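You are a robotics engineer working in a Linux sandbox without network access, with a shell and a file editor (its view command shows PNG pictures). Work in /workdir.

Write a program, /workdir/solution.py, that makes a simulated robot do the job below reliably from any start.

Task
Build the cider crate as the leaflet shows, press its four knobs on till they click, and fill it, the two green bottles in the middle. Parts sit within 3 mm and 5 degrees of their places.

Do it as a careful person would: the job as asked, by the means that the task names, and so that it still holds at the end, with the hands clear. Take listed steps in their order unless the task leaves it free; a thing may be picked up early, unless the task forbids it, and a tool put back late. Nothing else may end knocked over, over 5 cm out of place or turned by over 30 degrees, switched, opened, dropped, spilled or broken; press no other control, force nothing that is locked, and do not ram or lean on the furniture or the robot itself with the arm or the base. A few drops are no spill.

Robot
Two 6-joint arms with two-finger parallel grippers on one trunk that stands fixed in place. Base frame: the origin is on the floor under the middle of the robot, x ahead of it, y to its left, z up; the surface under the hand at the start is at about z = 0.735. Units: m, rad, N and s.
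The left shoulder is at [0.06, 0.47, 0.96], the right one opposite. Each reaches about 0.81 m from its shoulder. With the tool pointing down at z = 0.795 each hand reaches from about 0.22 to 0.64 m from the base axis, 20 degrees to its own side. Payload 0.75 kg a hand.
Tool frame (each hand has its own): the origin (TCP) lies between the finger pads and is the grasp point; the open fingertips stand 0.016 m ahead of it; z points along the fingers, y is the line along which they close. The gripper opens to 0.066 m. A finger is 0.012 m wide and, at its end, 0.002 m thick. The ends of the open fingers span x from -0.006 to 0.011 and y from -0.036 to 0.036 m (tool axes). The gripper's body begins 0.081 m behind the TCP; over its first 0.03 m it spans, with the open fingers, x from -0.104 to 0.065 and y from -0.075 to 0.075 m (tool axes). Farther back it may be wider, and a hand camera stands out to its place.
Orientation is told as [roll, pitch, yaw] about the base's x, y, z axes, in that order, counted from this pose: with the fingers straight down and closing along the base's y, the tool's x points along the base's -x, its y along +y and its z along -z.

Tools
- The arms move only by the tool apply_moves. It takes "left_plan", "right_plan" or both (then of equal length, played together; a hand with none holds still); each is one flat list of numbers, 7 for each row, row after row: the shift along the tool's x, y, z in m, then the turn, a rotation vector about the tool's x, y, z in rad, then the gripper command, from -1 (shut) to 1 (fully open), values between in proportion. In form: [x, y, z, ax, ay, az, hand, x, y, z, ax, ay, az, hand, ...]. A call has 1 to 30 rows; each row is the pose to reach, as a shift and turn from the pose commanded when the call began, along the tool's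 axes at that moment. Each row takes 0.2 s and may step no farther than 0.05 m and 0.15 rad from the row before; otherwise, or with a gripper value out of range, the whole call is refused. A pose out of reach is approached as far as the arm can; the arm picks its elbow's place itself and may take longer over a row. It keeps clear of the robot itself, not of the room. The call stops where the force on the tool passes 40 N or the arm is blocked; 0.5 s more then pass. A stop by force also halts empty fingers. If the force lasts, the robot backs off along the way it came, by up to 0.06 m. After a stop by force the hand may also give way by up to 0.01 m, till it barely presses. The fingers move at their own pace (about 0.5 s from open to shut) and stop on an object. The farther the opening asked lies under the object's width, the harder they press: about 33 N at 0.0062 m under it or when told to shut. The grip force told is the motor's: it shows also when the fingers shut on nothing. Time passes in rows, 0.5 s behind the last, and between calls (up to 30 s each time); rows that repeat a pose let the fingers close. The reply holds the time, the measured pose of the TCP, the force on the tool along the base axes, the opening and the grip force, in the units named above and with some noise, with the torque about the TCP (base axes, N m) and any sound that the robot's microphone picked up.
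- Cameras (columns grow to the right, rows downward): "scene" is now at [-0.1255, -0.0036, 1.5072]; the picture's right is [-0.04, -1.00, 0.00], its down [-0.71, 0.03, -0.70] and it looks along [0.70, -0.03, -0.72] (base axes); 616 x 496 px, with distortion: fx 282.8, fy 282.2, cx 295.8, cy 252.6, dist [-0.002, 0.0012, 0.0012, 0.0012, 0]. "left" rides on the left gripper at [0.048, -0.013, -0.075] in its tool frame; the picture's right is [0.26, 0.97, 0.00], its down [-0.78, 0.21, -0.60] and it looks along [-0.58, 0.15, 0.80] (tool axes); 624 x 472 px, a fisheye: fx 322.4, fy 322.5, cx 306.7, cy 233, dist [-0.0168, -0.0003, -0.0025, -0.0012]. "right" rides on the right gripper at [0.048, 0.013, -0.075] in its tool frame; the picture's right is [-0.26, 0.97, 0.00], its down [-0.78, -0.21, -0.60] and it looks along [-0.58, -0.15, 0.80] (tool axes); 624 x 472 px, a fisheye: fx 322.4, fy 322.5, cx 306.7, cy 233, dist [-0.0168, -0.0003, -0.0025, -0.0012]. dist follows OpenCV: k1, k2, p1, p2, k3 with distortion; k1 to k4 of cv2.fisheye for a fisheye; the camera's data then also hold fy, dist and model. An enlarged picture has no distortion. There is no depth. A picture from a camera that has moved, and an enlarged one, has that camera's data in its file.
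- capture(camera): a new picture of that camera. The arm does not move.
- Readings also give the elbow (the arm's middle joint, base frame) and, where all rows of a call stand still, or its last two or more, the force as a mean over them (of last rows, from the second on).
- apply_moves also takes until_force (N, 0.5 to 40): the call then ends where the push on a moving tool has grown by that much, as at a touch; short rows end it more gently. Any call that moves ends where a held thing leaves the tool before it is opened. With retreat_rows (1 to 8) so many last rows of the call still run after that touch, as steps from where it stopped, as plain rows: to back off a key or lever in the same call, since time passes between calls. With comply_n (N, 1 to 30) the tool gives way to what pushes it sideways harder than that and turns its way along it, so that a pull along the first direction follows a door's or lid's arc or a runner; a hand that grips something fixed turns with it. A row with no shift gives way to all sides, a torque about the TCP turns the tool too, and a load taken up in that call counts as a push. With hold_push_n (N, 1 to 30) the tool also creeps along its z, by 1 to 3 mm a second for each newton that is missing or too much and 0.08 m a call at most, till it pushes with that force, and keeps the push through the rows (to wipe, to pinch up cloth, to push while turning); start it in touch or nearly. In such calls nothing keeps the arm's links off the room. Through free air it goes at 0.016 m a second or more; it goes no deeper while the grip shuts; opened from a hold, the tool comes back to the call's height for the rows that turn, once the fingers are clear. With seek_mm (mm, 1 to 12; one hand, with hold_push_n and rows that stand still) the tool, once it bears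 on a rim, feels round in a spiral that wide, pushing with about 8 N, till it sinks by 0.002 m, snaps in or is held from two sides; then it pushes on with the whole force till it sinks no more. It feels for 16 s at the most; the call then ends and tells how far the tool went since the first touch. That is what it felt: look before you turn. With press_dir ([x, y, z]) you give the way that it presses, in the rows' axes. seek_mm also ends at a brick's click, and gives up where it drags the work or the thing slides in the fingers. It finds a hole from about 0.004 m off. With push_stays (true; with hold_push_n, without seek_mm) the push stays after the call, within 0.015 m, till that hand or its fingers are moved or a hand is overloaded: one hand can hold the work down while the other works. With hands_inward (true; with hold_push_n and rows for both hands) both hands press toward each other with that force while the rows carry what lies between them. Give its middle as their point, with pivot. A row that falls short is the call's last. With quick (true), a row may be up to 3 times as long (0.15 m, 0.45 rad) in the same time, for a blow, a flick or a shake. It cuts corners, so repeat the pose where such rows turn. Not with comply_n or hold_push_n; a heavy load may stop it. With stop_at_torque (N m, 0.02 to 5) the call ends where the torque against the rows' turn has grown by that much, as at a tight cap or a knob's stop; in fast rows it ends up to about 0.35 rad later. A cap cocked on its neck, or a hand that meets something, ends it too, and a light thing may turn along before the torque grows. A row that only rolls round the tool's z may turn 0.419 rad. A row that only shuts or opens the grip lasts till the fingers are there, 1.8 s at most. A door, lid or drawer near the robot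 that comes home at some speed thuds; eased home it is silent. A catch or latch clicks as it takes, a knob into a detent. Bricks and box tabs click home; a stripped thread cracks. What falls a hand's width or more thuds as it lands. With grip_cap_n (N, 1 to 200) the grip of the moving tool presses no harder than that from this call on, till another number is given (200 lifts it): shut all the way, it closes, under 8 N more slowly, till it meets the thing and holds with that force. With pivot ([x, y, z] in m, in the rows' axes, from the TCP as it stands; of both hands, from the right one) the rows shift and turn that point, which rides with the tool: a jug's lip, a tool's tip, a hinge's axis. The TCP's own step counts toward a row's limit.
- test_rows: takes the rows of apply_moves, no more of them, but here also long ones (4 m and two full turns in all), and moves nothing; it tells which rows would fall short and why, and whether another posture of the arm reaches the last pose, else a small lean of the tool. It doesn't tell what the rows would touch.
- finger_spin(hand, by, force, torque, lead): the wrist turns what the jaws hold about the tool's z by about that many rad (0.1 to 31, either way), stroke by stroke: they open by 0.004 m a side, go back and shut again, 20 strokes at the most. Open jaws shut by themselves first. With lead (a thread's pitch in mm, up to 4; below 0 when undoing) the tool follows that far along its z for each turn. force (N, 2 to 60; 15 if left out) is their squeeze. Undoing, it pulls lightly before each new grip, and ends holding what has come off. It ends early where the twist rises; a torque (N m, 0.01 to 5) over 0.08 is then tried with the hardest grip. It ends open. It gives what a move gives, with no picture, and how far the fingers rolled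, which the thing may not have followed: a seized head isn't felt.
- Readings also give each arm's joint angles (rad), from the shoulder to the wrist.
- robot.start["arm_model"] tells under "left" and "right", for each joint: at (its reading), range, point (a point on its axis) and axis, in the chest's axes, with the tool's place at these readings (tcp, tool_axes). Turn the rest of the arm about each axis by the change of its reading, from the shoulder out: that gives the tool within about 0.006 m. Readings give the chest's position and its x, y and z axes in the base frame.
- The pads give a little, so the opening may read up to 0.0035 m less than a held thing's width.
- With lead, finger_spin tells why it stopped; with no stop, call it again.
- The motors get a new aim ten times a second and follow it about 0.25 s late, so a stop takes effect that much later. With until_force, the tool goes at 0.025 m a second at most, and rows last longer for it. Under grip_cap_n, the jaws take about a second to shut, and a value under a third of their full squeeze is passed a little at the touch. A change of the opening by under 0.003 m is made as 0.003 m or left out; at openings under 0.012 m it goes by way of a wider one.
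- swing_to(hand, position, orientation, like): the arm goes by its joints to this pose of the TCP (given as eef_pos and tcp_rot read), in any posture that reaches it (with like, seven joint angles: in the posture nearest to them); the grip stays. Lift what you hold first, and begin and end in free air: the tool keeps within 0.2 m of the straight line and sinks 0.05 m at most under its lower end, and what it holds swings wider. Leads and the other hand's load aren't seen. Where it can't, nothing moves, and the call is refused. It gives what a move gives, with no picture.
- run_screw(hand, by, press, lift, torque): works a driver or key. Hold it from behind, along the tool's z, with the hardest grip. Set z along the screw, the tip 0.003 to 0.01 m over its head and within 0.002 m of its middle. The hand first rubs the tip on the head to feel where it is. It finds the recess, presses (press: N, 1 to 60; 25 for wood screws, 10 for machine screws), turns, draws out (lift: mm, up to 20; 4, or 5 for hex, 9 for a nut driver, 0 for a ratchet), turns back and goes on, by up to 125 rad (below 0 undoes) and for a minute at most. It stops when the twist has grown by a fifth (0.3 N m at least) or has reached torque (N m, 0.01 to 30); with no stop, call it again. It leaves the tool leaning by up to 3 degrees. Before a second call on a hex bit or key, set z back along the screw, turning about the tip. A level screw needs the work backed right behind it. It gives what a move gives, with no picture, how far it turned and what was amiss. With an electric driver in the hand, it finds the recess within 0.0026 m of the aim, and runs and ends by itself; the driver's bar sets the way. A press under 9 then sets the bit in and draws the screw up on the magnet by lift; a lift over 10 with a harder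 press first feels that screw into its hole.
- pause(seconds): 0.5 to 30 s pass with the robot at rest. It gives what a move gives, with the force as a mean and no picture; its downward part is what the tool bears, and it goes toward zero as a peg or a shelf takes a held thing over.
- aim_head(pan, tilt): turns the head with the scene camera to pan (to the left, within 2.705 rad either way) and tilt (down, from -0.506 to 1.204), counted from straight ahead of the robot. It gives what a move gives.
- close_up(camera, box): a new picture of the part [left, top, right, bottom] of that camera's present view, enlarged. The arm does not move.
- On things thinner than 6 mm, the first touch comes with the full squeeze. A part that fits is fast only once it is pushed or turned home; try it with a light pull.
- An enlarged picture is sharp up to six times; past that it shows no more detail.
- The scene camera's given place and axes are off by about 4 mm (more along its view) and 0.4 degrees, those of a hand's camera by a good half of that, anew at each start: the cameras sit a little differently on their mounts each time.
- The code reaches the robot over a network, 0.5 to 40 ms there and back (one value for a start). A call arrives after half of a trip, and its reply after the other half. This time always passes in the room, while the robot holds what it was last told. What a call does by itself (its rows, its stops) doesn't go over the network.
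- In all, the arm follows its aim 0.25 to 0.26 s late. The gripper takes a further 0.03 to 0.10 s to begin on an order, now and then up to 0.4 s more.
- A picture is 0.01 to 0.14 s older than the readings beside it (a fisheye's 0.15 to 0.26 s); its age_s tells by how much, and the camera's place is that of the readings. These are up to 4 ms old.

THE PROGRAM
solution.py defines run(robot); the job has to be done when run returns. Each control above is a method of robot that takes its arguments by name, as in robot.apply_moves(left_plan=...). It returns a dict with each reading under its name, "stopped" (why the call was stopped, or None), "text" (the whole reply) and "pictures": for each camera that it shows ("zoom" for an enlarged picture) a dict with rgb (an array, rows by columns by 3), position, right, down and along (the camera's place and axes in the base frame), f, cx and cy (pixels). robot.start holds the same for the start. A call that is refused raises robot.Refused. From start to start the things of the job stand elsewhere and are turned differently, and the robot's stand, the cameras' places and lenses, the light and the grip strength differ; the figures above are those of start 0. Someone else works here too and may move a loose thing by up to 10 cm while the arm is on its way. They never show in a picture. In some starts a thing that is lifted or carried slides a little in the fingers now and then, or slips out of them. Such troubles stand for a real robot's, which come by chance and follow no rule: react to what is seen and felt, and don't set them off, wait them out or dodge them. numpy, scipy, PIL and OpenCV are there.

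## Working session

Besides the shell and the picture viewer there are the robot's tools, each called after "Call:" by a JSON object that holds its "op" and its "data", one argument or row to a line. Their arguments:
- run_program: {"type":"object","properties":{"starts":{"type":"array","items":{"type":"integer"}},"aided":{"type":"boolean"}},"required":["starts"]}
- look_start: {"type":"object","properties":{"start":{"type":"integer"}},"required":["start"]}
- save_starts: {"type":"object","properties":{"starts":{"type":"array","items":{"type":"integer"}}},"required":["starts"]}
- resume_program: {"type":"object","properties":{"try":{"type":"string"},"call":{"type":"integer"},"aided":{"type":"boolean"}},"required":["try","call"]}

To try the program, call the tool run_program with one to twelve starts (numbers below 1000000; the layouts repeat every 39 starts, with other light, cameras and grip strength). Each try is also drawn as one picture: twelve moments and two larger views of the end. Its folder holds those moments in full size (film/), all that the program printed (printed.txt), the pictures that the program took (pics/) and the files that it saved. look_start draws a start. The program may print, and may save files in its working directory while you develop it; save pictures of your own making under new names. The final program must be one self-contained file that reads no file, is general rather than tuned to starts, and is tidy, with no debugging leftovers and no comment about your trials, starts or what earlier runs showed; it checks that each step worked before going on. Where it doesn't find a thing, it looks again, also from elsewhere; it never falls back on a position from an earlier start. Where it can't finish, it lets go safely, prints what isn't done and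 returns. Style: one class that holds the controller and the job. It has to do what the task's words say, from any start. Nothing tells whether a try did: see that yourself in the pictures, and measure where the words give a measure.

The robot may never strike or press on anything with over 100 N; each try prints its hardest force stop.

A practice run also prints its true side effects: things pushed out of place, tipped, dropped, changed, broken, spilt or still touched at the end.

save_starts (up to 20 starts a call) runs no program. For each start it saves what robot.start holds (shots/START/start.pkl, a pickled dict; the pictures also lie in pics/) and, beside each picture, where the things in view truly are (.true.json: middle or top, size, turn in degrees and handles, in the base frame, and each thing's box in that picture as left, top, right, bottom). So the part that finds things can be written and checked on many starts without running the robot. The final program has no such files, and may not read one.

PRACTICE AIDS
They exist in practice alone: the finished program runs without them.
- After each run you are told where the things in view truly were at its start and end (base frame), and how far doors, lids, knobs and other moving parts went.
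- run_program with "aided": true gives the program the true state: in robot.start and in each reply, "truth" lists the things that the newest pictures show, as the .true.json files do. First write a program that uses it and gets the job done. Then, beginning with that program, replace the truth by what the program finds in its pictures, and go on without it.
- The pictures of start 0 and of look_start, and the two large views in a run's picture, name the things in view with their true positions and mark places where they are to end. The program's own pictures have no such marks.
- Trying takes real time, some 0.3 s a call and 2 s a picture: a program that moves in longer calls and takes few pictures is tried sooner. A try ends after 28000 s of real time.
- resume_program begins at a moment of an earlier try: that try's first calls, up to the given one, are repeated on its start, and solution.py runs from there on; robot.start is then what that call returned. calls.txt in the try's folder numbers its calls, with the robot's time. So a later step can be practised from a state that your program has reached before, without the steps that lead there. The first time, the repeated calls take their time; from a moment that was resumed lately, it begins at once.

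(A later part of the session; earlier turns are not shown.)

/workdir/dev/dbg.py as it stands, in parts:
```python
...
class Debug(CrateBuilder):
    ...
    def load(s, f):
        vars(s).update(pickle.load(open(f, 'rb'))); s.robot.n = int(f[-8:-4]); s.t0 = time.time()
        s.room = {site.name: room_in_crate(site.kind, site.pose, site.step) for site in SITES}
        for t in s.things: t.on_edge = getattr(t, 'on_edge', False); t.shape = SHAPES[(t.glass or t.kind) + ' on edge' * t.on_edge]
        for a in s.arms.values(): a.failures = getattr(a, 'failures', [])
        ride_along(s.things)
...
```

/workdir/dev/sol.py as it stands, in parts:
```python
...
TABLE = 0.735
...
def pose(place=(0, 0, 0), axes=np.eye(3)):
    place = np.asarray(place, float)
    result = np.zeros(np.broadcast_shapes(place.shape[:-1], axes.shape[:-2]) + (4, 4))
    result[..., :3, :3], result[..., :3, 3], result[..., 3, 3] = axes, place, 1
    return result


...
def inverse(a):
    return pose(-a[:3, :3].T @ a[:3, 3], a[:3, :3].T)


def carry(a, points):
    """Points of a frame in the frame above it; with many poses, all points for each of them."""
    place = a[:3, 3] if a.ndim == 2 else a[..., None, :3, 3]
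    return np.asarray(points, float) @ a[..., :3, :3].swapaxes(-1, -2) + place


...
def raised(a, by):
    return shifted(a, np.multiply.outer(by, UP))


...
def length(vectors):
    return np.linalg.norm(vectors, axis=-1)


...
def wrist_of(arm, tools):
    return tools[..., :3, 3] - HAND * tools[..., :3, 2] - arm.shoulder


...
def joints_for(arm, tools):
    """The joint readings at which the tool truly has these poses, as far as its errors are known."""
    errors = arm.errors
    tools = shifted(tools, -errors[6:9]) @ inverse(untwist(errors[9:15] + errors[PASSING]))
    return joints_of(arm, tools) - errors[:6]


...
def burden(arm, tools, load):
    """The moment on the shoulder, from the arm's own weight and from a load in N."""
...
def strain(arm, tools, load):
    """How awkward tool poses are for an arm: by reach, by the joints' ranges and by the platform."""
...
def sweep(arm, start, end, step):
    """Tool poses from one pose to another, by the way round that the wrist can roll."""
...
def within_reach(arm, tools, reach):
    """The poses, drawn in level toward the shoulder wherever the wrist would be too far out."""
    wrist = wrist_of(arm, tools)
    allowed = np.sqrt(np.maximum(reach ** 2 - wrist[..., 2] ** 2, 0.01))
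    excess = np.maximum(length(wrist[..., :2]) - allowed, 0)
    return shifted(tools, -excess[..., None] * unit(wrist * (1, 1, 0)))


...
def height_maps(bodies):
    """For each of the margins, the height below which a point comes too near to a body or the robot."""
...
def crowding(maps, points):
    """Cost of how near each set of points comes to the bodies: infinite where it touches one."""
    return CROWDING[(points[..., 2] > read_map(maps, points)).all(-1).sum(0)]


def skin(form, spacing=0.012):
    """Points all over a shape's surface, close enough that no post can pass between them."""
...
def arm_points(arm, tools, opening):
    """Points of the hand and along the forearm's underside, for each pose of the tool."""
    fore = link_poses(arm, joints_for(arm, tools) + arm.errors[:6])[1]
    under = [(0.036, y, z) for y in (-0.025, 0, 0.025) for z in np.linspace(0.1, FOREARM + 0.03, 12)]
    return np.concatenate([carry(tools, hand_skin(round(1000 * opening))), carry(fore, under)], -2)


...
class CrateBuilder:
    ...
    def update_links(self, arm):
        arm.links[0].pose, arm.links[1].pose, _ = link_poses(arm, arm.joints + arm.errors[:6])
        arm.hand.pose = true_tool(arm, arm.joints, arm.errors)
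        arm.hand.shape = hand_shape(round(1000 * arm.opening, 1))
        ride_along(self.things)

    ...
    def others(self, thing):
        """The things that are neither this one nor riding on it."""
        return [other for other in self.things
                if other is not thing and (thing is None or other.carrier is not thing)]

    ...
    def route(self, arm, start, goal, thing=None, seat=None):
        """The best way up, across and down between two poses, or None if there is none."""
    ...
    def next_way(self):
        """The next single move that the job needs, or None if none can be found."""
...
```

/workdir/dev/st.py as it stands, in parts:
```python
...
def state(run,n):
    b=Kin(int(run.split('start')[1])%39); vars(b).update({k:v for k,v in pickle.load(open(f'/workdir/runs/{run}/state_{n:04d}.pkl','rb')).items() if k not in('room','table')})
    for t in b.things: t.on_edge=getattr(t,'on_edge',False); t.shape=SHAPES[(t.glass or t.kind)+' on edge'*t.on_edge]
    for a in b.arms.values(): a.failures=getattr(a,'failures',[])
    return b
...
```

```bash
cd /workdir; for n in 112 115; do echo == $n; grep -n "no way to" runs/036_start$n/log.txt | cut -c1-150; done; for n in 112 115 80 82 88 96 100 101 105 86 109 111; do echo == $n; grep -E "TROUBLE|SURVEY|STOPPED" runs/036_start$n/log.txt | sed -E 's/ +/ /g; s/ tilt 0.0//g; s/ 0.7350//g; s/ yaw//g; s/head \[[^]]*\]//' | cut -c1-230; done
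```

```text
== 112
908:[819 1241s] TROUBLE RuntimeError('the right arm has no way to [0.4 0.  1. ]') 
== 115
209:[200 332s] TROUBLE RuntimeError('there is no way to bring a short to its place') 
729:[676 1062s] TROUBLE RuntimeError('the left arm has no way to [0.5 0.  1. ]') 
== 112
[7 6s] SURVEY  new 23 gone [] moved [] missing []
[39 101s] TROUBLE RuntimeError('a long is not where it was') 
[49 114s] SURVEY  new [('long', '(0.3555 0.0712 -88.0)')] gone [] moved [] missing []
[819 1241s] TROUBLE RuntimeError('the right arm has no way to [0.4 0. 1. ]') 
[829 1257s] SURVEY  new [] gone [] moved [] missing []
== 115
[7 6s] SURVEY  new 23 gone [] moved [] missing []
[200 332s] TROUBLE RuntimeError('there is no way to bring a short to its place') 
[209 341s] SURVEY  new [] gone [] moved [] missing []
 !! call 414 apply_moves STOPPED stopped in row 7 (left hand): the held thing left the tool; the commanded pose is now the measured one
[415 657s] TROUBLE RuntimeError('the left arm was stopped: stopped in row 7 (left hand): the held thing left the tool; the commanded pose is now the measured one') 
[425 668s] SURVEY  new [('long', '(0.3160 0.2812 -107.9)')] gone [('long', '(0.3390 0.2641 -95.9)')] moved [('long', [-13.6, 0.5])] missing []
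[441 692s] SURVEY  new [] gone [] moved [('long', [-11.6, 5.1])] missing []
[676 1062s] TROUBLE RuntimeError('the left arm has no way to [0.5 0. 1. ]') 
[685 1075s] SURVEY  new [] gone [] moved [] missing []
== 80
[7 5s] SURVEY  new 23 gone [] moved [] missing []
 !! call 322 apply_moves STOPPED stopped in row 4 (left hand): the held thing left the tool; the commanded pose is now the measured one
[323 498s] TROUBLE RuntimeError('the left arm was stopped: stopped in row 4 (left hand): the held thing left the tool; the commanded pose is now the measured one') 
[333 509s] SURVEY  new [] gone [] moved [('short', [14.8, -12.4])] missing []
 !! call 392 apply_moves STOPPED stopped in row 5 (left hand): the held thing left the tool; the commanded pose is now the measured one
[393 610s] TROUBLE RuntimeError('the left arm was stopped: stopped in row 5 (left hand): the held thing left the tool; the commanded pose is now the measured one') 
[403 622s] SURVEY  new [] gone [] moved [('short', [-8.6, -15.1])] missing []
[525 802s] TROUBLE RuntimeError('a knob does not click') 
[535 816s] SURVEY  new [] gone [] moved [] missing []
== 82
[7 6s] SURVEY  new 23 gone [] moved [] missing []
[233 382s] TROUBLE RuntimeError('a long is not where it was') 
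[242 393s] SURVEY  new [('long', '(0.4161 0.6959 -119.7)')] gone [] moved [] missing []
[560 874s] TROUBLE RuntimeError('a knob does not click') 
[570 887s] SURVEY  new [] gone [] moved [('bottle', [4.0, 0.4])] missing []
[584 908s] TROUBLE RuntimeError('a knob does not click') 
[594 920s] SURVEY  new [] gone [] moved [] missing []
== 88
[7 6s] SURVEY  new 23 gone [] moved [] missing []
[18 52s] TROUBLE RuntimeError('a long is not where it was') 
[28 66s] SURVEY  new [('long', '(0.3728 0.0700 -96.4)')] gone [] moved [] missing []
 !! call 160 apply_moves STOPPED stopped in row 5 (right hand): the held thing left the tool; the commanded pose is now the measured one
[161 294s] TROUBLE RuntimeError('the right arm was stopped: stopped in row 5 (right hand): the held thing left the tool; the commanded pose is now the measured one') 
[170 304s] SURVEY  new [('divider', '(0.3094 -0.2296 0.7430 -2.6)')] gone [('divider', '(0.3404 -0.2307 -179.2)')] moved [('divider', [-2.9, -2.5])] missing []
 !! call 216 apply_moves STOPPED stopped in row 4 (left hand): the held thing left the tool; the commanded pose is now the measured one
[217 396s] TROUBLE RuntimeError('the left arm was stopped: stopped in row 4 (left hand): the held thing left the tool; the commanded pose is now the measured one') 
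[227 409s] SURVEY  new [] gone [] moved [('short', [12.6, -6.6])] missing []
[835 1258s] TROUBLE RuntimeError('a bottle does not go down') 
[844 1272s] SURVEY  new [] gone [] moved [] missing []
== 96
[7 5s] SURVEY  new 23 gone [] moved [] missing []
[393 637s] TROUBLE RuntimeError('a long is not where it was') 
[403 648s] SURVEY  new [('long', '(0.3891 0.3195 -87.9)')] gone [] moved [] missing []
[636 989s] TROUBLE RuntimeError('a knob does not click') 
[646 1000s] SURVEY  new [] gone [] moved [] missing []
== 100
[7 6s] SURVEY  new 23 gone [] moved [] missing []
 !! call 603 apply_moves STOPPED stopped in row 6 (left hand): the held thing left the tool; the commanded pose is now the measured one
[604 958s] TROUBLE RuntimeError('the left arm was stopped: stopped in row 6 (left hand): the held thing left the tool; the commanded pose is now the measured one') 
[614 970s] SURVEY  new [] gone [] moved [('bottle', [-3.0, 4.6])] missing []
== 101
[7 5s] SURVEY  new 23 gone [] moved [] missing []
[18 69s] TROUBLE RuntimeError('a long is not where it was') 
[28 81s] SURVEY  new [('long', '(0.3974 0.0613 -85.9)')] gone [] moved [] missing []
== 105
[7 6s] SURVEY  new 23 gone [] moved [] missing []
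== 86
[7 6s] SURVEY  new 23 gone [] moved [] missing []
[40 86s] TROUBLE RuntimeError('a crate is not where it was') 
[50 100s] SURVEY  new [] gone [] moved [('crate', [54.3, 33.5])] missing []
[432 634s] TROUBLE RuntimeError('a knob does not click') 
[442 646s] SURVEY  new [] gone [] moved [] missing []
[790 1145s] TROUBLE RuntimeError('a bottle does not go down') 
[799 1157s] SURVEY  new [] gone [] moved [] missing []
== 109
[7 5s] SURVEY  new 23 gone [] moved [] missing []
[31 54s] SURVEY  new [] gone [] moved [('long', [3.5, -0.1])] missing []
== 111
[7 6s] SURVEY  new 23 gone [] moved [] missing []
 !! call 598 apply_moves STOPPED stopped in row 6 (left hand): the held thing left the tool; the commanded pose is now the measured one
[599 906s] TROUBLE RuntimeError('the left arm was stopped: stopped in row 6 (left hand): the held thing left the tool; the commanded pose is now the measured one') 
[609 918s] SURVEY  new [] gone [] moved [('bottle', [5.2, 3.2])] missing []
[612 933s] TROUBLE RuntimeError('a bottle is not where it was') 
[622 946s] SURVEY  new [] gone [] moved [] missing ['bottle']
[649 1018s] TROUBLE RuntimeError('a bottle is not to be found') 
[657 1025s] SURVEY  new [] gone [] moved [('bottle', [-1.8, 2.6])] missing ['bottle']
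[684 1098s] TROUBLE RuntimeError('a bottle is not to be found') 
[692 1106s] SURVEY  new [] gone [] moved [('bottle', [-0.1, 3.0])] missing ['bottle']
[719 1179s] TROUBLE RuntimeError('a bottle is not to be found') 
[727 1186s] SURVEY  new [] gone [] moved [] missing ['bottle']
[754 1260s] TROUBLE RuntimeError('a bottle is not to be found') 
[762 1266s] SURVEY  new [] gone [] moved [] missing ['bottle']
[789 1340s] TROUBLE RuntimeError('a bottle is not to be found') 
```

```bash
cd /workdir; dev/lg 036_start112 790 850 'rows z' 200; echo; dev/lg 036_start115 650 700 'rows z' 200; echo; dev/lg 036_start115 180 225 'rows z' 200
```

```text
[791 1195s] look r hand [0.6 0.5 1.1] [3.4 3.7 0.1] 30/37 0.73 all 182/224
[791 1195s] bottle [-0.2 0.8 0.] [-0. -0. -0.1] sd [0.8 0.4 0.1] 55/60 0.85
[794 1198s] lower 3 calls, ends [-0.4 -0.2 0.5] [-3.4 -0.4 -3.4]
[799 1206s] look r hand [-0.2 0.2 0.9] [-4.7 -0.6 -0.5] 143/243 0.50 all 838/1185
[799 1206s] bottle [0.7 -1.2 0.4] [-6.5 -7.1 -0.6] sd [0.4 0.4 0.4] 124/196 0.51
[804 1212s] lower 5 calls, ends [3.3 -1.8 0.9] [-3.7 -8.9 -3.1]
[805 1213s] r 1 ROWS z 162.5 miss [0.3 -0.5 -0.2] [-3.4 1.3 -4.3] F [0.4 0.6 3.3] open 26.0
[809 1216s] look r hand [-0.3 -0.3 -1.] [1.7 -2.5 -0.7] 35/60 0.41 all 896/1175
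[809 1216s] bottle [3.5 -2.7 0.] [0. -0. 0.1] sd [0.2 0.2 0.1] 147/198 0.69
[809 1216s] INSPECT bottle 1.48 [1.7 -4.1 0.] [-0. -0. 0.]
[809 1216s] WAY right bottle (6, 0.068, -0.034) RELAY cost 12.7 lean 52 (0.7565 -0.2547 -0.0) (0.3879 0.0407 0.7492 75.0)
[811 1220s] look r hand [0.6 -0.4 0.8] [2.2 1.2 -0.4] 31/37 0.78 all 82/89
[811 1220s] bottle [-0.9 -0.2 -0.] [-0. -0. -0.] sd [1.4 1.3 0.1] 51/52 0.96
[814 1224s] lower 3 calls, ends [-0. -0.2 -1.6] [-3.7 -2.6 1.9]
[819 1241s] TROUBLE RuntimeError('the right arm has no way to [0.4 0. 1.]') 
[829 1257s] SURVEY head [-1.4 -2.1 -2.2 -0.5 -0.9 1.6] new [] gone [] moved [] missing []
[829 1257s] STATION (0.4223 0.1090 0.7352 -90.0) 13.6 4 14 319 319 304
[829 1257s] WAY right bottle (6, 0.068, -0.034) RELAY cost 3.0 lean 52 (0.1358 -0.5517 0.9414 -9.3 tilt 52.0) (0.3883 0.0410 0.7492 75.0)
[833 1266s] look r hand [0.6 1.6 -1.] [-4.3 -0.6 1.1] 62/225 0.18 all 2193/2900 REFUTED ['bottle 41/180 0.16']
[833 1266s] crate [-0.5 -0.3 0.] [-0. 0. 0.7] sd [0. 0.1 0.] 1098/1341 0.80
[833 1266s] bottle [0.7 0.3 -1.7] [-4.7 -1.9 1.1] sd [0.6 0.6 0.5] 41/180 0.16

[659 1035s] lower 13 calls, ends [2.3 3.1 1.] [-0.4 3.5 2.7]
[660 1036s] r 1 ROWS z 184.9 miss [0. 0.1 0.] [-1. -1.6 -0.8] F [1.4 1.9 3.2] open 26.6
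[664 1039s] look r hand [-0.1 0.5 -0.1] [-1.2 0.7 -0.7] 38/48 0.75 all 2954/3214
[664 1039s] crate [0. 0. 0.] [0. -0. 0.2] sd [0.1 0.1 0.] 1528/1653 0.90
[664 1039s] bottle [1.5 0.8 -0.2] [0.1 -0.5 0.8] sd [0.4 0.5 0.4] 96/123 0.75
[664 1039s] INSPECT bottle 0.56 [1.4 -0.9 -0.2] [-0. -0. 0.]
[664 1039s] PLACED bottle False
[664 1039s] WAY left bottle (6, 0.068, -0.034) cost 0.4 lean 30 (0.3925 -0.0040 0.7490 59.8) (0.4745 0.0430 0.7492 104.8)
[670 1054s] look l hand [-0.9 -0.1 -0.5] [-5. 0.9 2.1] 54/72 0.72 all 2944/3308
[670 1054s] crate [0. -0. -0.] [0. -0. -0.4] sd [0.1 0.1 0.] 1447/1613 0.88
[670 1054s] bottle [0.1 0.3 0.] [0.6 -0.2 -0.3] sd [0.4 0.5 0.3] 82/116 0.63
[674 1059s] lower 4 calls, ends [0.4 -0.6 1.2] [2.2 5. 2.1]
[676 1062s] TROUBLE RuntimeError('the left arm has no way to [0.5 0. 1.]') 
[685 1075s] SURVEY head [-0.9 -2.9 -3.1 -3.6 -3. 3.9] new [] gone [] moved [] missing []
[685 1075s] STATION (0.4246 -0.0136 0.7352 74.8) 11.1 4 11 652 650 609
[685 1075s] WAY left bottle (6, 0.068, -0.034) cost 0.0 lean 30 (0.1712 0.5536 0.9034 153.4 tilt 30.8) (0.4752 0.0431 0.7492 104.8)
[689 1086s] look l hand [0.5 -0.4 -0.3] [5. 4.8 -0.8] 67/169 0.38 all 2466/3083 REFUTED ['divider 6/86 0.11']
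[689 1086s] crate [-0.6 -0.2 -0.] [-0. -0. -0.4] sd [0.1 0.1 0.] 1245/1460 0.80
[689 1086s] bottle [-0.9 -0.9 -2.] [-1.7 8.8 -0.7] sd [0.7 0.8 0.6] 47/129 0.38

[181 306s] look r hand [0.5 0.3 1.5] [-0.9 2.1 0.5] 30/36 0.81 all 608/691
[181 306s] bottle [-0.3 0.3 0.] [-0. 0. 0.1] sd [0.2 0.2 0.1] 48/53 0.86
[184 310s] lower 3 calls, ends [0. 0.2 0.5] [-2.3 -1. -1.5]
[191 323s] look r hand [-0. 0. 0.5] [-2. -3.6 2.2] 161/226 0.67 all 702/817
[191 323s] bottle [0.5 -0.4 1.8] [-1.1 -5.9 2.3] sd [0.3 0.4 0.4] 137/172 0.78
[195 328s] lower 4 calls, ends [-0.3 -1. -0.] [-1.6 -2.3 0.8]
[196 329s] r 1 ROWS z 161.1 miss [-0.2 -0.1 -0.1] [0.1 0. 0.] F [3.7 -1.8 3.9] open 26.6
[200 332s] look r hand [-0. 0.2 -0.6] [0.2 -1.2 -0.4] 40/68 0.50 all 633/688
[200 332s] bottle [-0.9 -1. 0.] [0. -0. 0.5] sd [0.1 0.2 0.1] 159/175 0.89
[200 332s] INSPECT bottle 0.45 [-0.9 -1. 0.] [0. -0. 0.]
[200 332s] TROUBLE RuntimeError('there is no way to bring a short to its place') 
[209 341s] SURVEY head [0.1 -3.7 -3.2 -4. -4.1 4.9] new [] gone [] moved [] missing []
[209 341s] STATION (0.4200 -0.0160 75.0) 47.0 12 1700 1322 1711 1331 1318 1128
[209 341s] WAY left short - RELAY cost 4.1 lean 10 (0.5136 0.1500 -177.1) (0.5150 0.3000 180.0)
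[212 366s] look l hand [1.7 0.4 0.6] [-2.1 0.4 -1.4] 30/35 0.75 all 399/412
[212 366s] short [0.1 0.3 0.] [0. -0. -3.5] sd [0.4 0.2 0.1] 90/90 1.00
[215 370s] lower 3 calls, ends [0.2 -0.1 -0.5] [-0.4 -8.8 -4.7]
[220 375s] look l hand [-0.4 -0.8 0.2] [1.5 1.1 2.7] 169/183 0.84 all 931/984
[220 375s] short [-1.1 -0.6 0.2] [2.8 -0.6 7.9] sd [0.5 0.2 0.5] 153/154 0.98
[223 379s] lower 3 calls, ends [-0.6 -0.1 -0.3] [-0.4 0. -1.]
[224 380s] l 1 ROWS z 20.2 miss [0.1 -0. -0.1] [0. 0. 0.] F [-3.5 0.9 6.] open 20.6
```

```bash
cd /workdir; cat dev/st.py; cat dev/base.py; cat dev/mk.py; dev/lg 036_start115 664 678 '^$' 200;  dev/lg 036_start112 811 821 '^$' 200
```

```text
"load a saved state into the offline planner"
import sys,pickle; sys.path[:0]=['/workdir/dev']
from kin import *
import sol
def state(run,n):
    b=Kin(int(run.split('start')[1])%39); vars(b).update({k:v for k,v in pickle.load(open(f'/workdir/runs/{run}/state_{n:04d}.pkl','rb')).items() if k not in('room','table')})
    for t in b.things: t.on_edge=getattr(t,'on_edge',False); t.shape=SHAPES[(t.glass or t.kind)+' on edge'*t.on_edge]
    for a in b.arms.values(): a.failures=getattr(a,'failures',[])
    return b
if __name__=='__main__':
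    np.set_printoptions(precision=3,suppress=True,linewidth=200)
    for run,n in zip(sys.argv[1::2],sys.argv[2::2]):
        b=state(run,int(n)); sites=b.next_sites(); print(run,n,'crate',w(b.crate.pose),'station',w(b.station),[s.name for s in sites],[(a.name,a.errors[:6]) for a in b.arms.values()])
        for t in b.loose(sites[0]):
            print('  ',w(t.pose),'in',sorted('%s%.1f'%(x.arm.name[0],x.cost) for x in b.ways_in([t],sites))[:3],'aside',sorted('%s%.1f'%(x.arm.name[0],x.cost) for x in b.ways_aside(t,sites))[:3])
        g,c=all_grips(sites[0].kind)
        for s in sites:
            for a in b.arms.values():
                T=b.crate.pose@s.pose@g; H=raised(T,s.entries[0]+HOVER); print('  site',s.name,a.name,'strain %.1f'%(b.room[s.name]+strain(a,H,.2)+c).min(),'effort %.1f'%b.effort(a,KIT[s.kind],T,c,.2,s.entries[0]+HOVER,height_maps(b.things)).min())
import numpy as np, pickle, time
from scipy.spatial.transform import Rotation as Rot
DOWN=np.diag([-1.,1.,-1.])
def rv(v): return Rot.from_rotvec(v).as_matrix()
def lg(R): return Rot.from_matrix(R).as_rotvec()
def rpy2R(a): return Rot.from_euler('xyz',a).as_matrix()@DOWN
def R2rpy(R): return Rot.from_matrix(R@DOWN).as_euler('xyz')
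def T_(R,p):
    T=np.eye(4);T[:3,:3]=R;T[:3,3]=p;return T
L1=np.hypot(.3,.06);L2=.3;L3=.1997;A1=.1957
def Rz(a): return rv([0,0,a])
def Ry(a): return rv([0,a,0])
def Rx(a): return rv([a,0,0])
def fk(side,q):
    s=1 if side=='right' else -1
    q=np.array(q,float)
    if len(q)==7: q=q[[0,1,3,4,5,6]]
    S=np.array([.06,-s*.47,.9599])
    R=Rz(s*q[0]); e=S+R@Ry(q[1]+A1)@[0,0,L1]
    R=R@Ry(q[1]+q[2]); w=e+R@[0,0,L2]
    R=R@Rz(s*q[3])@Ry(q[4])@Rz(s*q[5])
    return T_(R,w+R@[0,0,L3])
def ik(side,T):
    s=1 if side=='right' else -1
    S=np.array([.06,-s*.47,.9599]); R=T[:3,:3]
    w=T[:3,3]-L3*R[:,2]-S
    a=np.arctan2(w[1],w[0]); r=np.hypot(w[0],w[1]); d=np.hypot(r,w[2])
    if d>L1+L2: return None
    el=np.arccos((d*d-L1*L1-L2*L2)/(2*L1*L2))
    q2=np.arctan2(r,w[2])-np.arctan2(L2*np.sin(el),L1+L2*np.cos(el))-A1
    q3=el+A1
    M=(Rz(a)@Ry(q2+q3)).T@R
    q5=np.arccos(np.clip(M[2,2],-1,1)); q4=np.arctan2(M[1,2],M[0,2]); q6=np.arctan2(M[2,1],-M[2,0])
    return np.array([s*a,q2,q3,s*q4,q5,s*q6])
class Dev:
    def __init__(s,robot):
        s.r=robot; s.last=robot.start; s.log=[]
        s.cmd={h:s.meas(h) for h in('left','right')}; s.g={'left':1,'right':1}
    def meas(s,h): return T_(rpy2R(s.last[h+'_tcp_rot']),s.last[h+'_eef_pos'])
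    def q(s,h): return np.array(s.last[h+'_joint angles'])[[0,1,3,4,5,6]]
    def rec(s,tag,r,**k):
        d={a:b for a,b in r.items()}; d.update(tag=tag,cmd={h:c.copy() for h,c in s.cmd.items()},**k); s.log.append(d)
    def go(s,h,T,g=None,step=.04,rstep=.12,hold=0,tag='',**kw):
        if g is not None: s.g[h]=g
        D=np.linalg.inv(s.cmd[h])@T; w=lg(D[:3,:3]); p=D[:3,3]
        n=max(1,int(np.ceil(max(np.linalg.norm(p)/step,np.linalg.norm(w)/rstep))))
        if n+hold>30:
            s.go(h,s.cmd[h]@T_(rv(w/2),p/2),g,step,rstep,0,tag,**kw); return s.go(h,T,g,step,rstep,hold,tag,**kw)
        rows=[]
        for i in list(range(1,n+1))+[n]*hold: rows+=[*map(float,p*i/n),*map(float,w*i/n),float(s.g[h])]
        s.last=s.r.apply_moves(**{h+'_plan':rows},**kw); s.cmd[h]=T.copy(); s.rec(tag,s.last,hand=h)
        if s.last['stopped']: print(tag,'STOPPED',s.last['stopped'])
        return s.last
    def cap(s,c,tag=''):
        r=s.r.capture(camera=c); s.rec(tag,r,state={k:v for k,v in s.last.items() if k!='pictures'}); return r['pictures'][c]
    def zoom(s,c,box,tag=''):
        r=s.r.close_up(camera=c,box=[int(b) for b in box]); s.rec(tag,r,cam=c,state={k:v for k,v in s.last.items() if k!='pictures'}); return r['pictures']['zoom']
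    def save(s,n='log.pkl'): pickle.dump(s.log,open(n,'wb'))
def pose(x,y,z,yaw=0,lean=0,az=0):
    "lean: fingers point outward toward azimuth az"
    return T_(rv(lean*np.array([np.sin(az),-np.cos(az),0]))@Rz(yaw)@DOWN,[x,y,z])
"concatenate the parts into dev/sol.py (importable) ; with args: also write solution.py with the extra dev files appended"
import sys,glob
src=''.join(open(f).read() for f in sorted(glob.glob('/workdir/src/p*.py')))
open('/workdir/dev/sol.py','w').write(src)
if len(sys.argv)>1:
    open('/workdir/solution.py','w').write(src+''.join('\n\n'+open(f'/workdir/dev/{n}.py').read() for n in sys.argv[1:] if n!='final'))
[664 1039s] look r hand [-0.1 0.5 -0.1] [-1.2 0.7 -0.7] 38/48 0.75 all 2954/3214
[664 1039s] crate [0. 0. 0.] [0. -0. 0.2] sd [0.1 0.1 0.] 1528/1653 0.90
[664 1039s] bottle [1.5 0.8 -0.2] [0.1 -0.5 0.8] sd [0.4 0.5 0.4] 96/123 0.75
[664 1039s] INSPECT bottle 0.56 [1.4 -0.9 -0.2] [-0. -0. 0.]
[664 1039s] PLACED bottle False
[664 1039s] WAY left bottle (6, 0.068, -0.034) cost 0.4 lean 30 (0.3925 -0.0040 0.7490 59.8) (0.4745 0.0430 0.7492 104.8)
[666 1047s] r 28 rows z 304.7 miss [-2.4 1.5 -0.3] [-0.4 -3.4 11.2] F [-4.4 2.5 -6.] open 41.6
[668 1054s] l 29 rows z 228.6 miss [-3. 1.2 -2.5] [4.7 7.2 -0.1] F [-8.4 8.5 0.5] open 56.0
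[670 1054s] look l hand [-0.9 -0.1 -0.5] [-5. 0.9 2.1] 54/72 0.72 all 2944/3308
[670 1054s] crate [0. -0. -0.] [0. -0. -0.4] sd [0.1 0.1 0.] 1447/1613 0.88
[670 1054s] bottle [0.1 0.3 0.] [0.6 -0.2 -0.3] sd [0.4 0.5 0.3] 82/116 0.63
[671 1056s] l 1 rows z 210.8 miss [-1.1 -1. 1.7] [-0.5 -3. 0.3] F [1.5 -1.1 4.9] open 42.0
[672 1057s] l 1 rows z 184.9 miss [-1.6 -1.8 0.8] [-1.3 -2.4 -9.7] F [1.1 -0.9 4.4] open 42.0
[673 1058s] l 1 rows z 182.5 miss [-1.2 -0.3 -1.6] [1.9 5.1 0.7] F [2. -1.2 3.6] open 42.0
[674 1059s] l 1 rows z 178.3 miss [0.4 -0.6 1.2] [2.2 5. 2.1] F [0.2 -1. 5.1] open 42.0
[674 1059s] lower 4 calls, ends [0.4 -0.6 1.2] [2.2 5. 2.1]
[676 1062s] l 4 rows z 202.9 miss [0.5 -2.7 0.6] [-22.8 14. 17.2] F [3.7 -3.7 -12.2] open 26.6
[676 1062s] TROUBLE RuntimeError('the left arm has no way to [0.5 0. 1.]') 
[678 1065s] l 6 rows z 253.4 miss [0.4 -2.7 -0.1] [-19.3 12.7 10.7] F [3.1 -3.5 -11.] open 26.6
[811 1220s] look r hand [0.6 -0.4 0.8] [2.2 1.2 -0.4] 31/37 0.78 all 82/89
[811 1220s] bottle [-0.9 -0.2 -0.] [-0. -0. -0.] sd [1.4 1.3 0.1] 51/52 0.96
[812 1222s] r 1 rows z 197.5 miss [1.3 0.7 4.] [4.1 -5.2 -0.5] F [2.1 1.8 4.1] open 42.2
[813 1223s] r 1 rows z 168.1 miss [-0.4 0.8 -0.4] [9. -2.4 -0.3] F [0.5 -0.8 3.7] open 42.2
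[814 1224s] r 1 rows z 159.9 miss [-0. -0.2 -1.5] [-4. -1.9 1.7] F [-4.1 -2. 2.4] open 42.2
[814 1224s] lower 3 calls, ends [-0. -0.2 -1.6] [-3.7 -2.6 1.9]
[819 1241s] r 10 rows z 179.1 miss [-1. 2. -5.5] [-1.3 -0.6 10.3] F [2.8 1.6 -13.2] open 26.4
[819 1241s] TROUBLE RuntimeError('the right arm has no way to [0.4 0. 1.]') 
```

```bash
cd /workdir; python dev/mk.py; cat dev/kin.py | head -60; cat > dev/r1.py <<'E'
import sys,pickle; sys.path[:0]=['/workdir/dev']
from st import *
import io
np.set_printoptions(precision=2,suppress=True,linewidth=220)
def moves(run):
    f=open(f'/workdir/runs/{run}/moves.pkl','rb'); out=[]
    while True:
        try: out.append(pickle.load(f))
        except EOFError: return out
for run,n,lk,mv in (('036_start115',664,670,676),('036_start112',809,811,819)):
    b=state(run,n); way=b.next_way(); name=way.arm.name; k=[i for i,t in enumerate(b.things) if t is way.thing][0]
    before,_=pickle.load(open(f'/workdir/runs/{run}/look_{lk:04d}.pkl','rb')); things,arms,head,crate,_,_=pickle.loads(before)
    arm=way.arm; arm.errors=arms[name].errors
    m=[x for x in moves(run) if x['n']==mv][0]; arm.joints=m['q']; arm.opening=m['opening']; arm.grip=0
    t=way.thing; t.carrier=arm.hand; t.seat=inverse(way.grip); arm.held=t; b.update_links(arm)
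    goal=raised(way.goal,max(way.rise,.025))@way.grip
    print(run,name,arm.joints,t.pose[:3,3]-[0,0,TABLE],b.route(arm,arm.hand.pose,goal,t,t.seat) is not None)
    start=arm.hand.pose; maps=height_maps(b.others(t)); load=carry(t.seat,skin(t.shape))
    for lift,reach in ((0,.575),(.02,.575),(.02,.53),(.045,.48)):
        level=max(start[2,3],goal[2,3])+lift
        corners=[start,raised(start,level-start[2,3]),raised(goal,level-goal[2,3]),goal]
        legs=[sweep(arm,a,c,.012) for a,c in zip(corners,corners[1:])]
        path=np.concatenate([legs[0],legs[0][-1:],legs[1],legs[1][-1:],legs[2]])
        limits=[length(wrist_of(arm,e))-.8*length(path[:,:3,3]-e[:3,3]) for e in (start,goal)]
        path=within_reach(arm,path,np.maximum(reach,np.maximum(*limits)))
        print(lift,reach,'strain',strain(arm,path,3.9)); print('  jump',np.abs(np.diff(joints_for(arm,path),axis=0)).max(), 'burden',burden(arm,path,3.9).max())
        pts=np.concatenate([arm_points(arm,path,.028),carry(path,load)],1); uw=np.minimum(*[length(path[:,:2,3]-e[:2,3]) for e in (start,goal)]); pts[...,2]-=np.minimum(.5*uw,.014)[:,None]
        print('  crowd',crowding(maps,pts))
E
OMP_NUM_THREADS=1 python dev/r1.py
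```

```text
"planner on a layout, with perfect arms and no vision"
import sys,pickle,time; sys.path[:0]=['/workdir/dev']
from sol import *
def w(T): return '(%.3f %.3f %.0f)'%(*T[:2,3],np.degrees(yaw_of(T)))
class Kin(CrateBuilder):
    def __init__(s,n):
        st=pickle.load(open(f'/workdir/shots/{n}/start.pkl','rb')); super().__init__(Record(start=st)); s.log=[]
        L,table=pickle.load(open(f'/workdir/lay/{n}.pkl','rb')); s.table=table.astype(np.float32)
        for k,g,P in L:
            o=body_of(SHAPES[g or k],P,k); o.glass=g
            s.things.append(o)
        s.crate=s.all_of('crate')[0]; rng=np.random.default_rng(n)
        for a in s.arms.values(): s.follow(a,[joints_for(a,s.rest_pose(a))])
    def follow(s,arm,joints,free=True,push=0):
        arm.joints=np.array(joints[-1]); arm.opening=KIT[arm.held.kind].width if arm.held else arm.grip; arm.reading=link_poses(arm,arm.joints)[2]; s.update_links(arm)
    def lower(s,arm,frame,goal,stops,span): s.follow(arm,[joints_for(arm,goal@inverse(frame))]); return 0
    def set_grip(s,arm,o): arm.grip=o; arm.opening=o or s.way.spec.width
    def press(s,knob): knob.pressed=True
    def rehearse(s,st,p,lim):
        t=time.time(); r=super().rehearse(st,p,lim); s.log.append('{%s%s=%.0f %.0fs}'%('P'*int(p),w(st),r,time.time()-t)); return r
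    def look(s,arm,beliefs=(),scene=None): return Record(found={id(t):99*np.eye(3) for t in s.things},expected={id(t):99*np.eye(3) for t in s.things})
    def inspect(s,way,base,target): return 0
    def measure_held(s,arm,bases): pass
    def drag(s,t): p=t.pose; super().drag(t); s.log.append('DRAG'+t.kind+w(p)+w(t.pose))
    def survey(s): pass
    def pick(s,way):
        s.way=way; lean=np.degrees(np.pi-tilt_of(way.grip)); a=way.arm
        far=max(length(wrist_of(a,T)) for T in (raised(way.thing.pose@way.grip,.03),raised(way.goal@way.grip,way.rise)))
        tag=(way.thing.kind[:2] if way.final else '@'*bool(way.site)+way.thing.kind.upper())
        s.log.append('%s%s%.0f:%.1f'%(tag,'<>'[a.name=='right'],lean,way.cost)+('' if way.site else w(way.thing.pose)+w(way.goal))+('!%.3f'%far if far>.583 else '')+('~slide' if burden(a,way.thing.pose@way.grip,s.weight(way.thing))>TOP_BURDEN else ''))
        s.worst=max(getattr(s,'worst',0),way.cost); super().pick(way)
if __name__=='__main__':
  for n in map(int,sys.argv[1:]):
    t=time.time(); b=Kin(n); k=0
    fails=0
    while b.open_sites() and k<60 and fails<3:
        try: b.advance(); k+=1
        except RuntimeError as e: b.log.append('DEAD '+b.open_sites()[0].kind); b.station=None; fails+=1
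    if b.open_sites(): b.log.append('FAIL %d'%len(b.open_sites()))
    print(n,'%.0fs'%(time.time()-t),k,'worst %.1f'%getattr(b,'worst',0),' '.join(b.log),flush=True)
036_start115 left [-0.81  0.53  1.3  -0.52  0.94  0.95] [ 0.39 -0.01  0.04] False
0 0.575 strain [0. 0. 0. 0. 0. 0. 0. 0. 0. 0. 0. 0. 0. 0. 0. 0. 0. 0. 0. 0. 0. 0. 0. 0.]
  jump 0.06041770882443177 burden 9.962548602960457
  crowd [inf inf inf 0.7 0.1 0.  0.  0.  0.  0.1 0.1 0.  0.  0.  0.  0.  0.  0.1 0.1 0.  0.  0.1 0.1 0.1]
0.02 0.575 strain [0.   0.   0.   0.   0.   0.   0.02 0.02 0.   0.   0.   0.   0.   0.   0.   0.   0.   0.   0.   0.   0.   0.   0.   0.   0.   0.  ]
  jump 0.058067305782935466 burden 9.960474847278107
  crowd [inf inf 0.7 0.7 0.  0.  0.  0.  0.  0.  0.  0.  0.  0.  0.  0.  0.  0.  0.  0.  0.  0.  0.  0.  0.1 0.1]
0.02 0.53 strain [0. 0. 0. 0. 0. 0. 0. 0. 0. 0. 0. 0. 0. 0. 0. 0. 0. 0. 0. 0. 0. 0. 0. 0. 0. 0.]
  jump 0.059300409248181515 burden 9.960474847278107
  crowd [inf inf 3.  inf 0.1 0.  0.  0.  0.  0.  0.  0.  0.  0.  0.  0.  0.  0.  0.  0.  0.  0.  0.  0.  0.  0.1]
0.045 0.48 strain [0. 0. 0. 0. 0. 0. 0. 0. 0. 0. 0. 0. 0. 0. 0. 0. 0. 0. 0. 0. 0. 0. 0. 0. 0. 0. 0. 0. 0. 0.]
  jump 0.06200663949567181 burden 9.92812322061652
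  crowd [inf inf inf inf inf 0.  0.  0.  0.  0.  0.  0.  0.  0.  0.  0.  0.  0.  0.  0.  0.  0.  0.  0.  0.  0.  0.  0.  0.  0.1]
036_start112 right [ 0.32  0.58  1.49 -0.19  0.15  0.25] [ 0.67 -0.28  0.02] False
0 0.575 strain [ inf  inf 1.33 1.1  0.89 0.71 0.55 0.41 0.41 0.36 0.39 0.41 0.43 0.44 0.45 0.45 0.44 0.42 0.4  0.38 0.35 0.32 0.29 0.25 0.22 0.19 0.16 0.13 0.1  0.07 0.05 0.03 0.02 0.01 0.   0.   0.   0.   0.   0.   0.   0.   0.
 0.   0.   0.   0.  ]
  jump 0.06834321348306174 burden 10.303226620665605
  crowd [0.  0.  0.  0.  0.  0.  0.  0.  0.  0.  0.  0.  0.  0.  0.  0.  0.  0.  0.  0.  0.  0.  0.  0.  0.  0.  0.  0.  0.  0.  0.  0.  0.  0.1 0.3 0.3 0.3 0.1 0.  0.  0.  0.  0.1 0.1 0.1 0.1 0.1]
0.02 0.575 strain [ inf  inf 1.26 1.02 0.8  0.62 0.46 0.32 0.21 0.21 0.18 0.21 0.23 0.24 0.25 0.26 0.26 0.25 0.25 0.23 0.22 0.2  0.18 0.16 0.13 0.11 0.09 0.07 0.05 0.04 0.02 0.01 0.   0.   0.   0.   0.   0.   0.   0.   0.   0.   0.
 0.   0.   0.   0.   0.   0.  ]
  jump 0.060010295837636174 burden 10.300297515257316
  crowd [0.  0.  0.  0.  0.  0.  0.  0.  0.  0.  0.  0.  0.  0.  0.  0.  0.  0.  0.  0.  0.  0.  0.  0.  0.  0.  0.  0.  0.  0.  0.  0.  0.  0.  0.1 0.1 0.1 0.1 0.1 0.  0.  0.  0.  0.  0.  0.  0.  0.1 0.1]
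0.02 0.53 strain [ inf  inf 1.26 1.02 0.8  0.62 0.46 0.32 0.21 0.21 0.18 0.21 0.23 0.24 0.25 0.26 0.26 0.25 0.25 0.23 0.22 0.2  0.18 0.16 0.13 0.11 0.09 0.07 0.05 0.04 0.02 0.01 0.   0.   0.   0.   0.   0.   0.   0.   0.   0.   0.
 0.   0.   0.   0.   0.   0.  ]
  jump 0.060010295837636174 burden 10.300297515257316
  crowd [0.  0.  0.  0.  0.  0.  0.  0.  0.  0.  0.  0.  0.  0.  0.  0.  0.  0.  0.  0.  0.  0.  0.  0.  0.  0.  0.  0.  0.  0.  0.  0.  0.  0.  0.1 0.1 0.1 0.1 0.1 0.  0.  0.  0.  0.  0.  0.  0.  0.1 0.1]
0.045 0.48 strain [ inf  inf  inf 0.94 0.81 0.68 0.56 0.45 0.36 0.27 0.2  0.2  0.2  0.2  0.19 0.19 0.18 0.17 0.16 0.14 0.13 0.11 0.1  0.08 0.07 0.05 0.04 0.03 0.02 0.01 0.   0.   0.   0.   0.   0.   0.   0.   0.   0.   0.   0.   0.
 0.   0.   0.   0.   0.   0.   0.   0.   0.   0.  ]
  jump 0.058061421552596304 burden 10.088193916439153
  crowd [0.1 0.  0.  0.  0.  0.  0.  0.  0.  0.  0.  0.  0.  0.  0.  0.  0.  0.  0.  0.  0.  0.  0.  0.  0.  0.  0.  0.  0.  0.  0.  0.  0.  0.  0.  0.  0.  0.  0.  0.  0.  0.  0.  0.  0.  0.  0.  0.  0.  0.  1.5 0.3 0.1]
```

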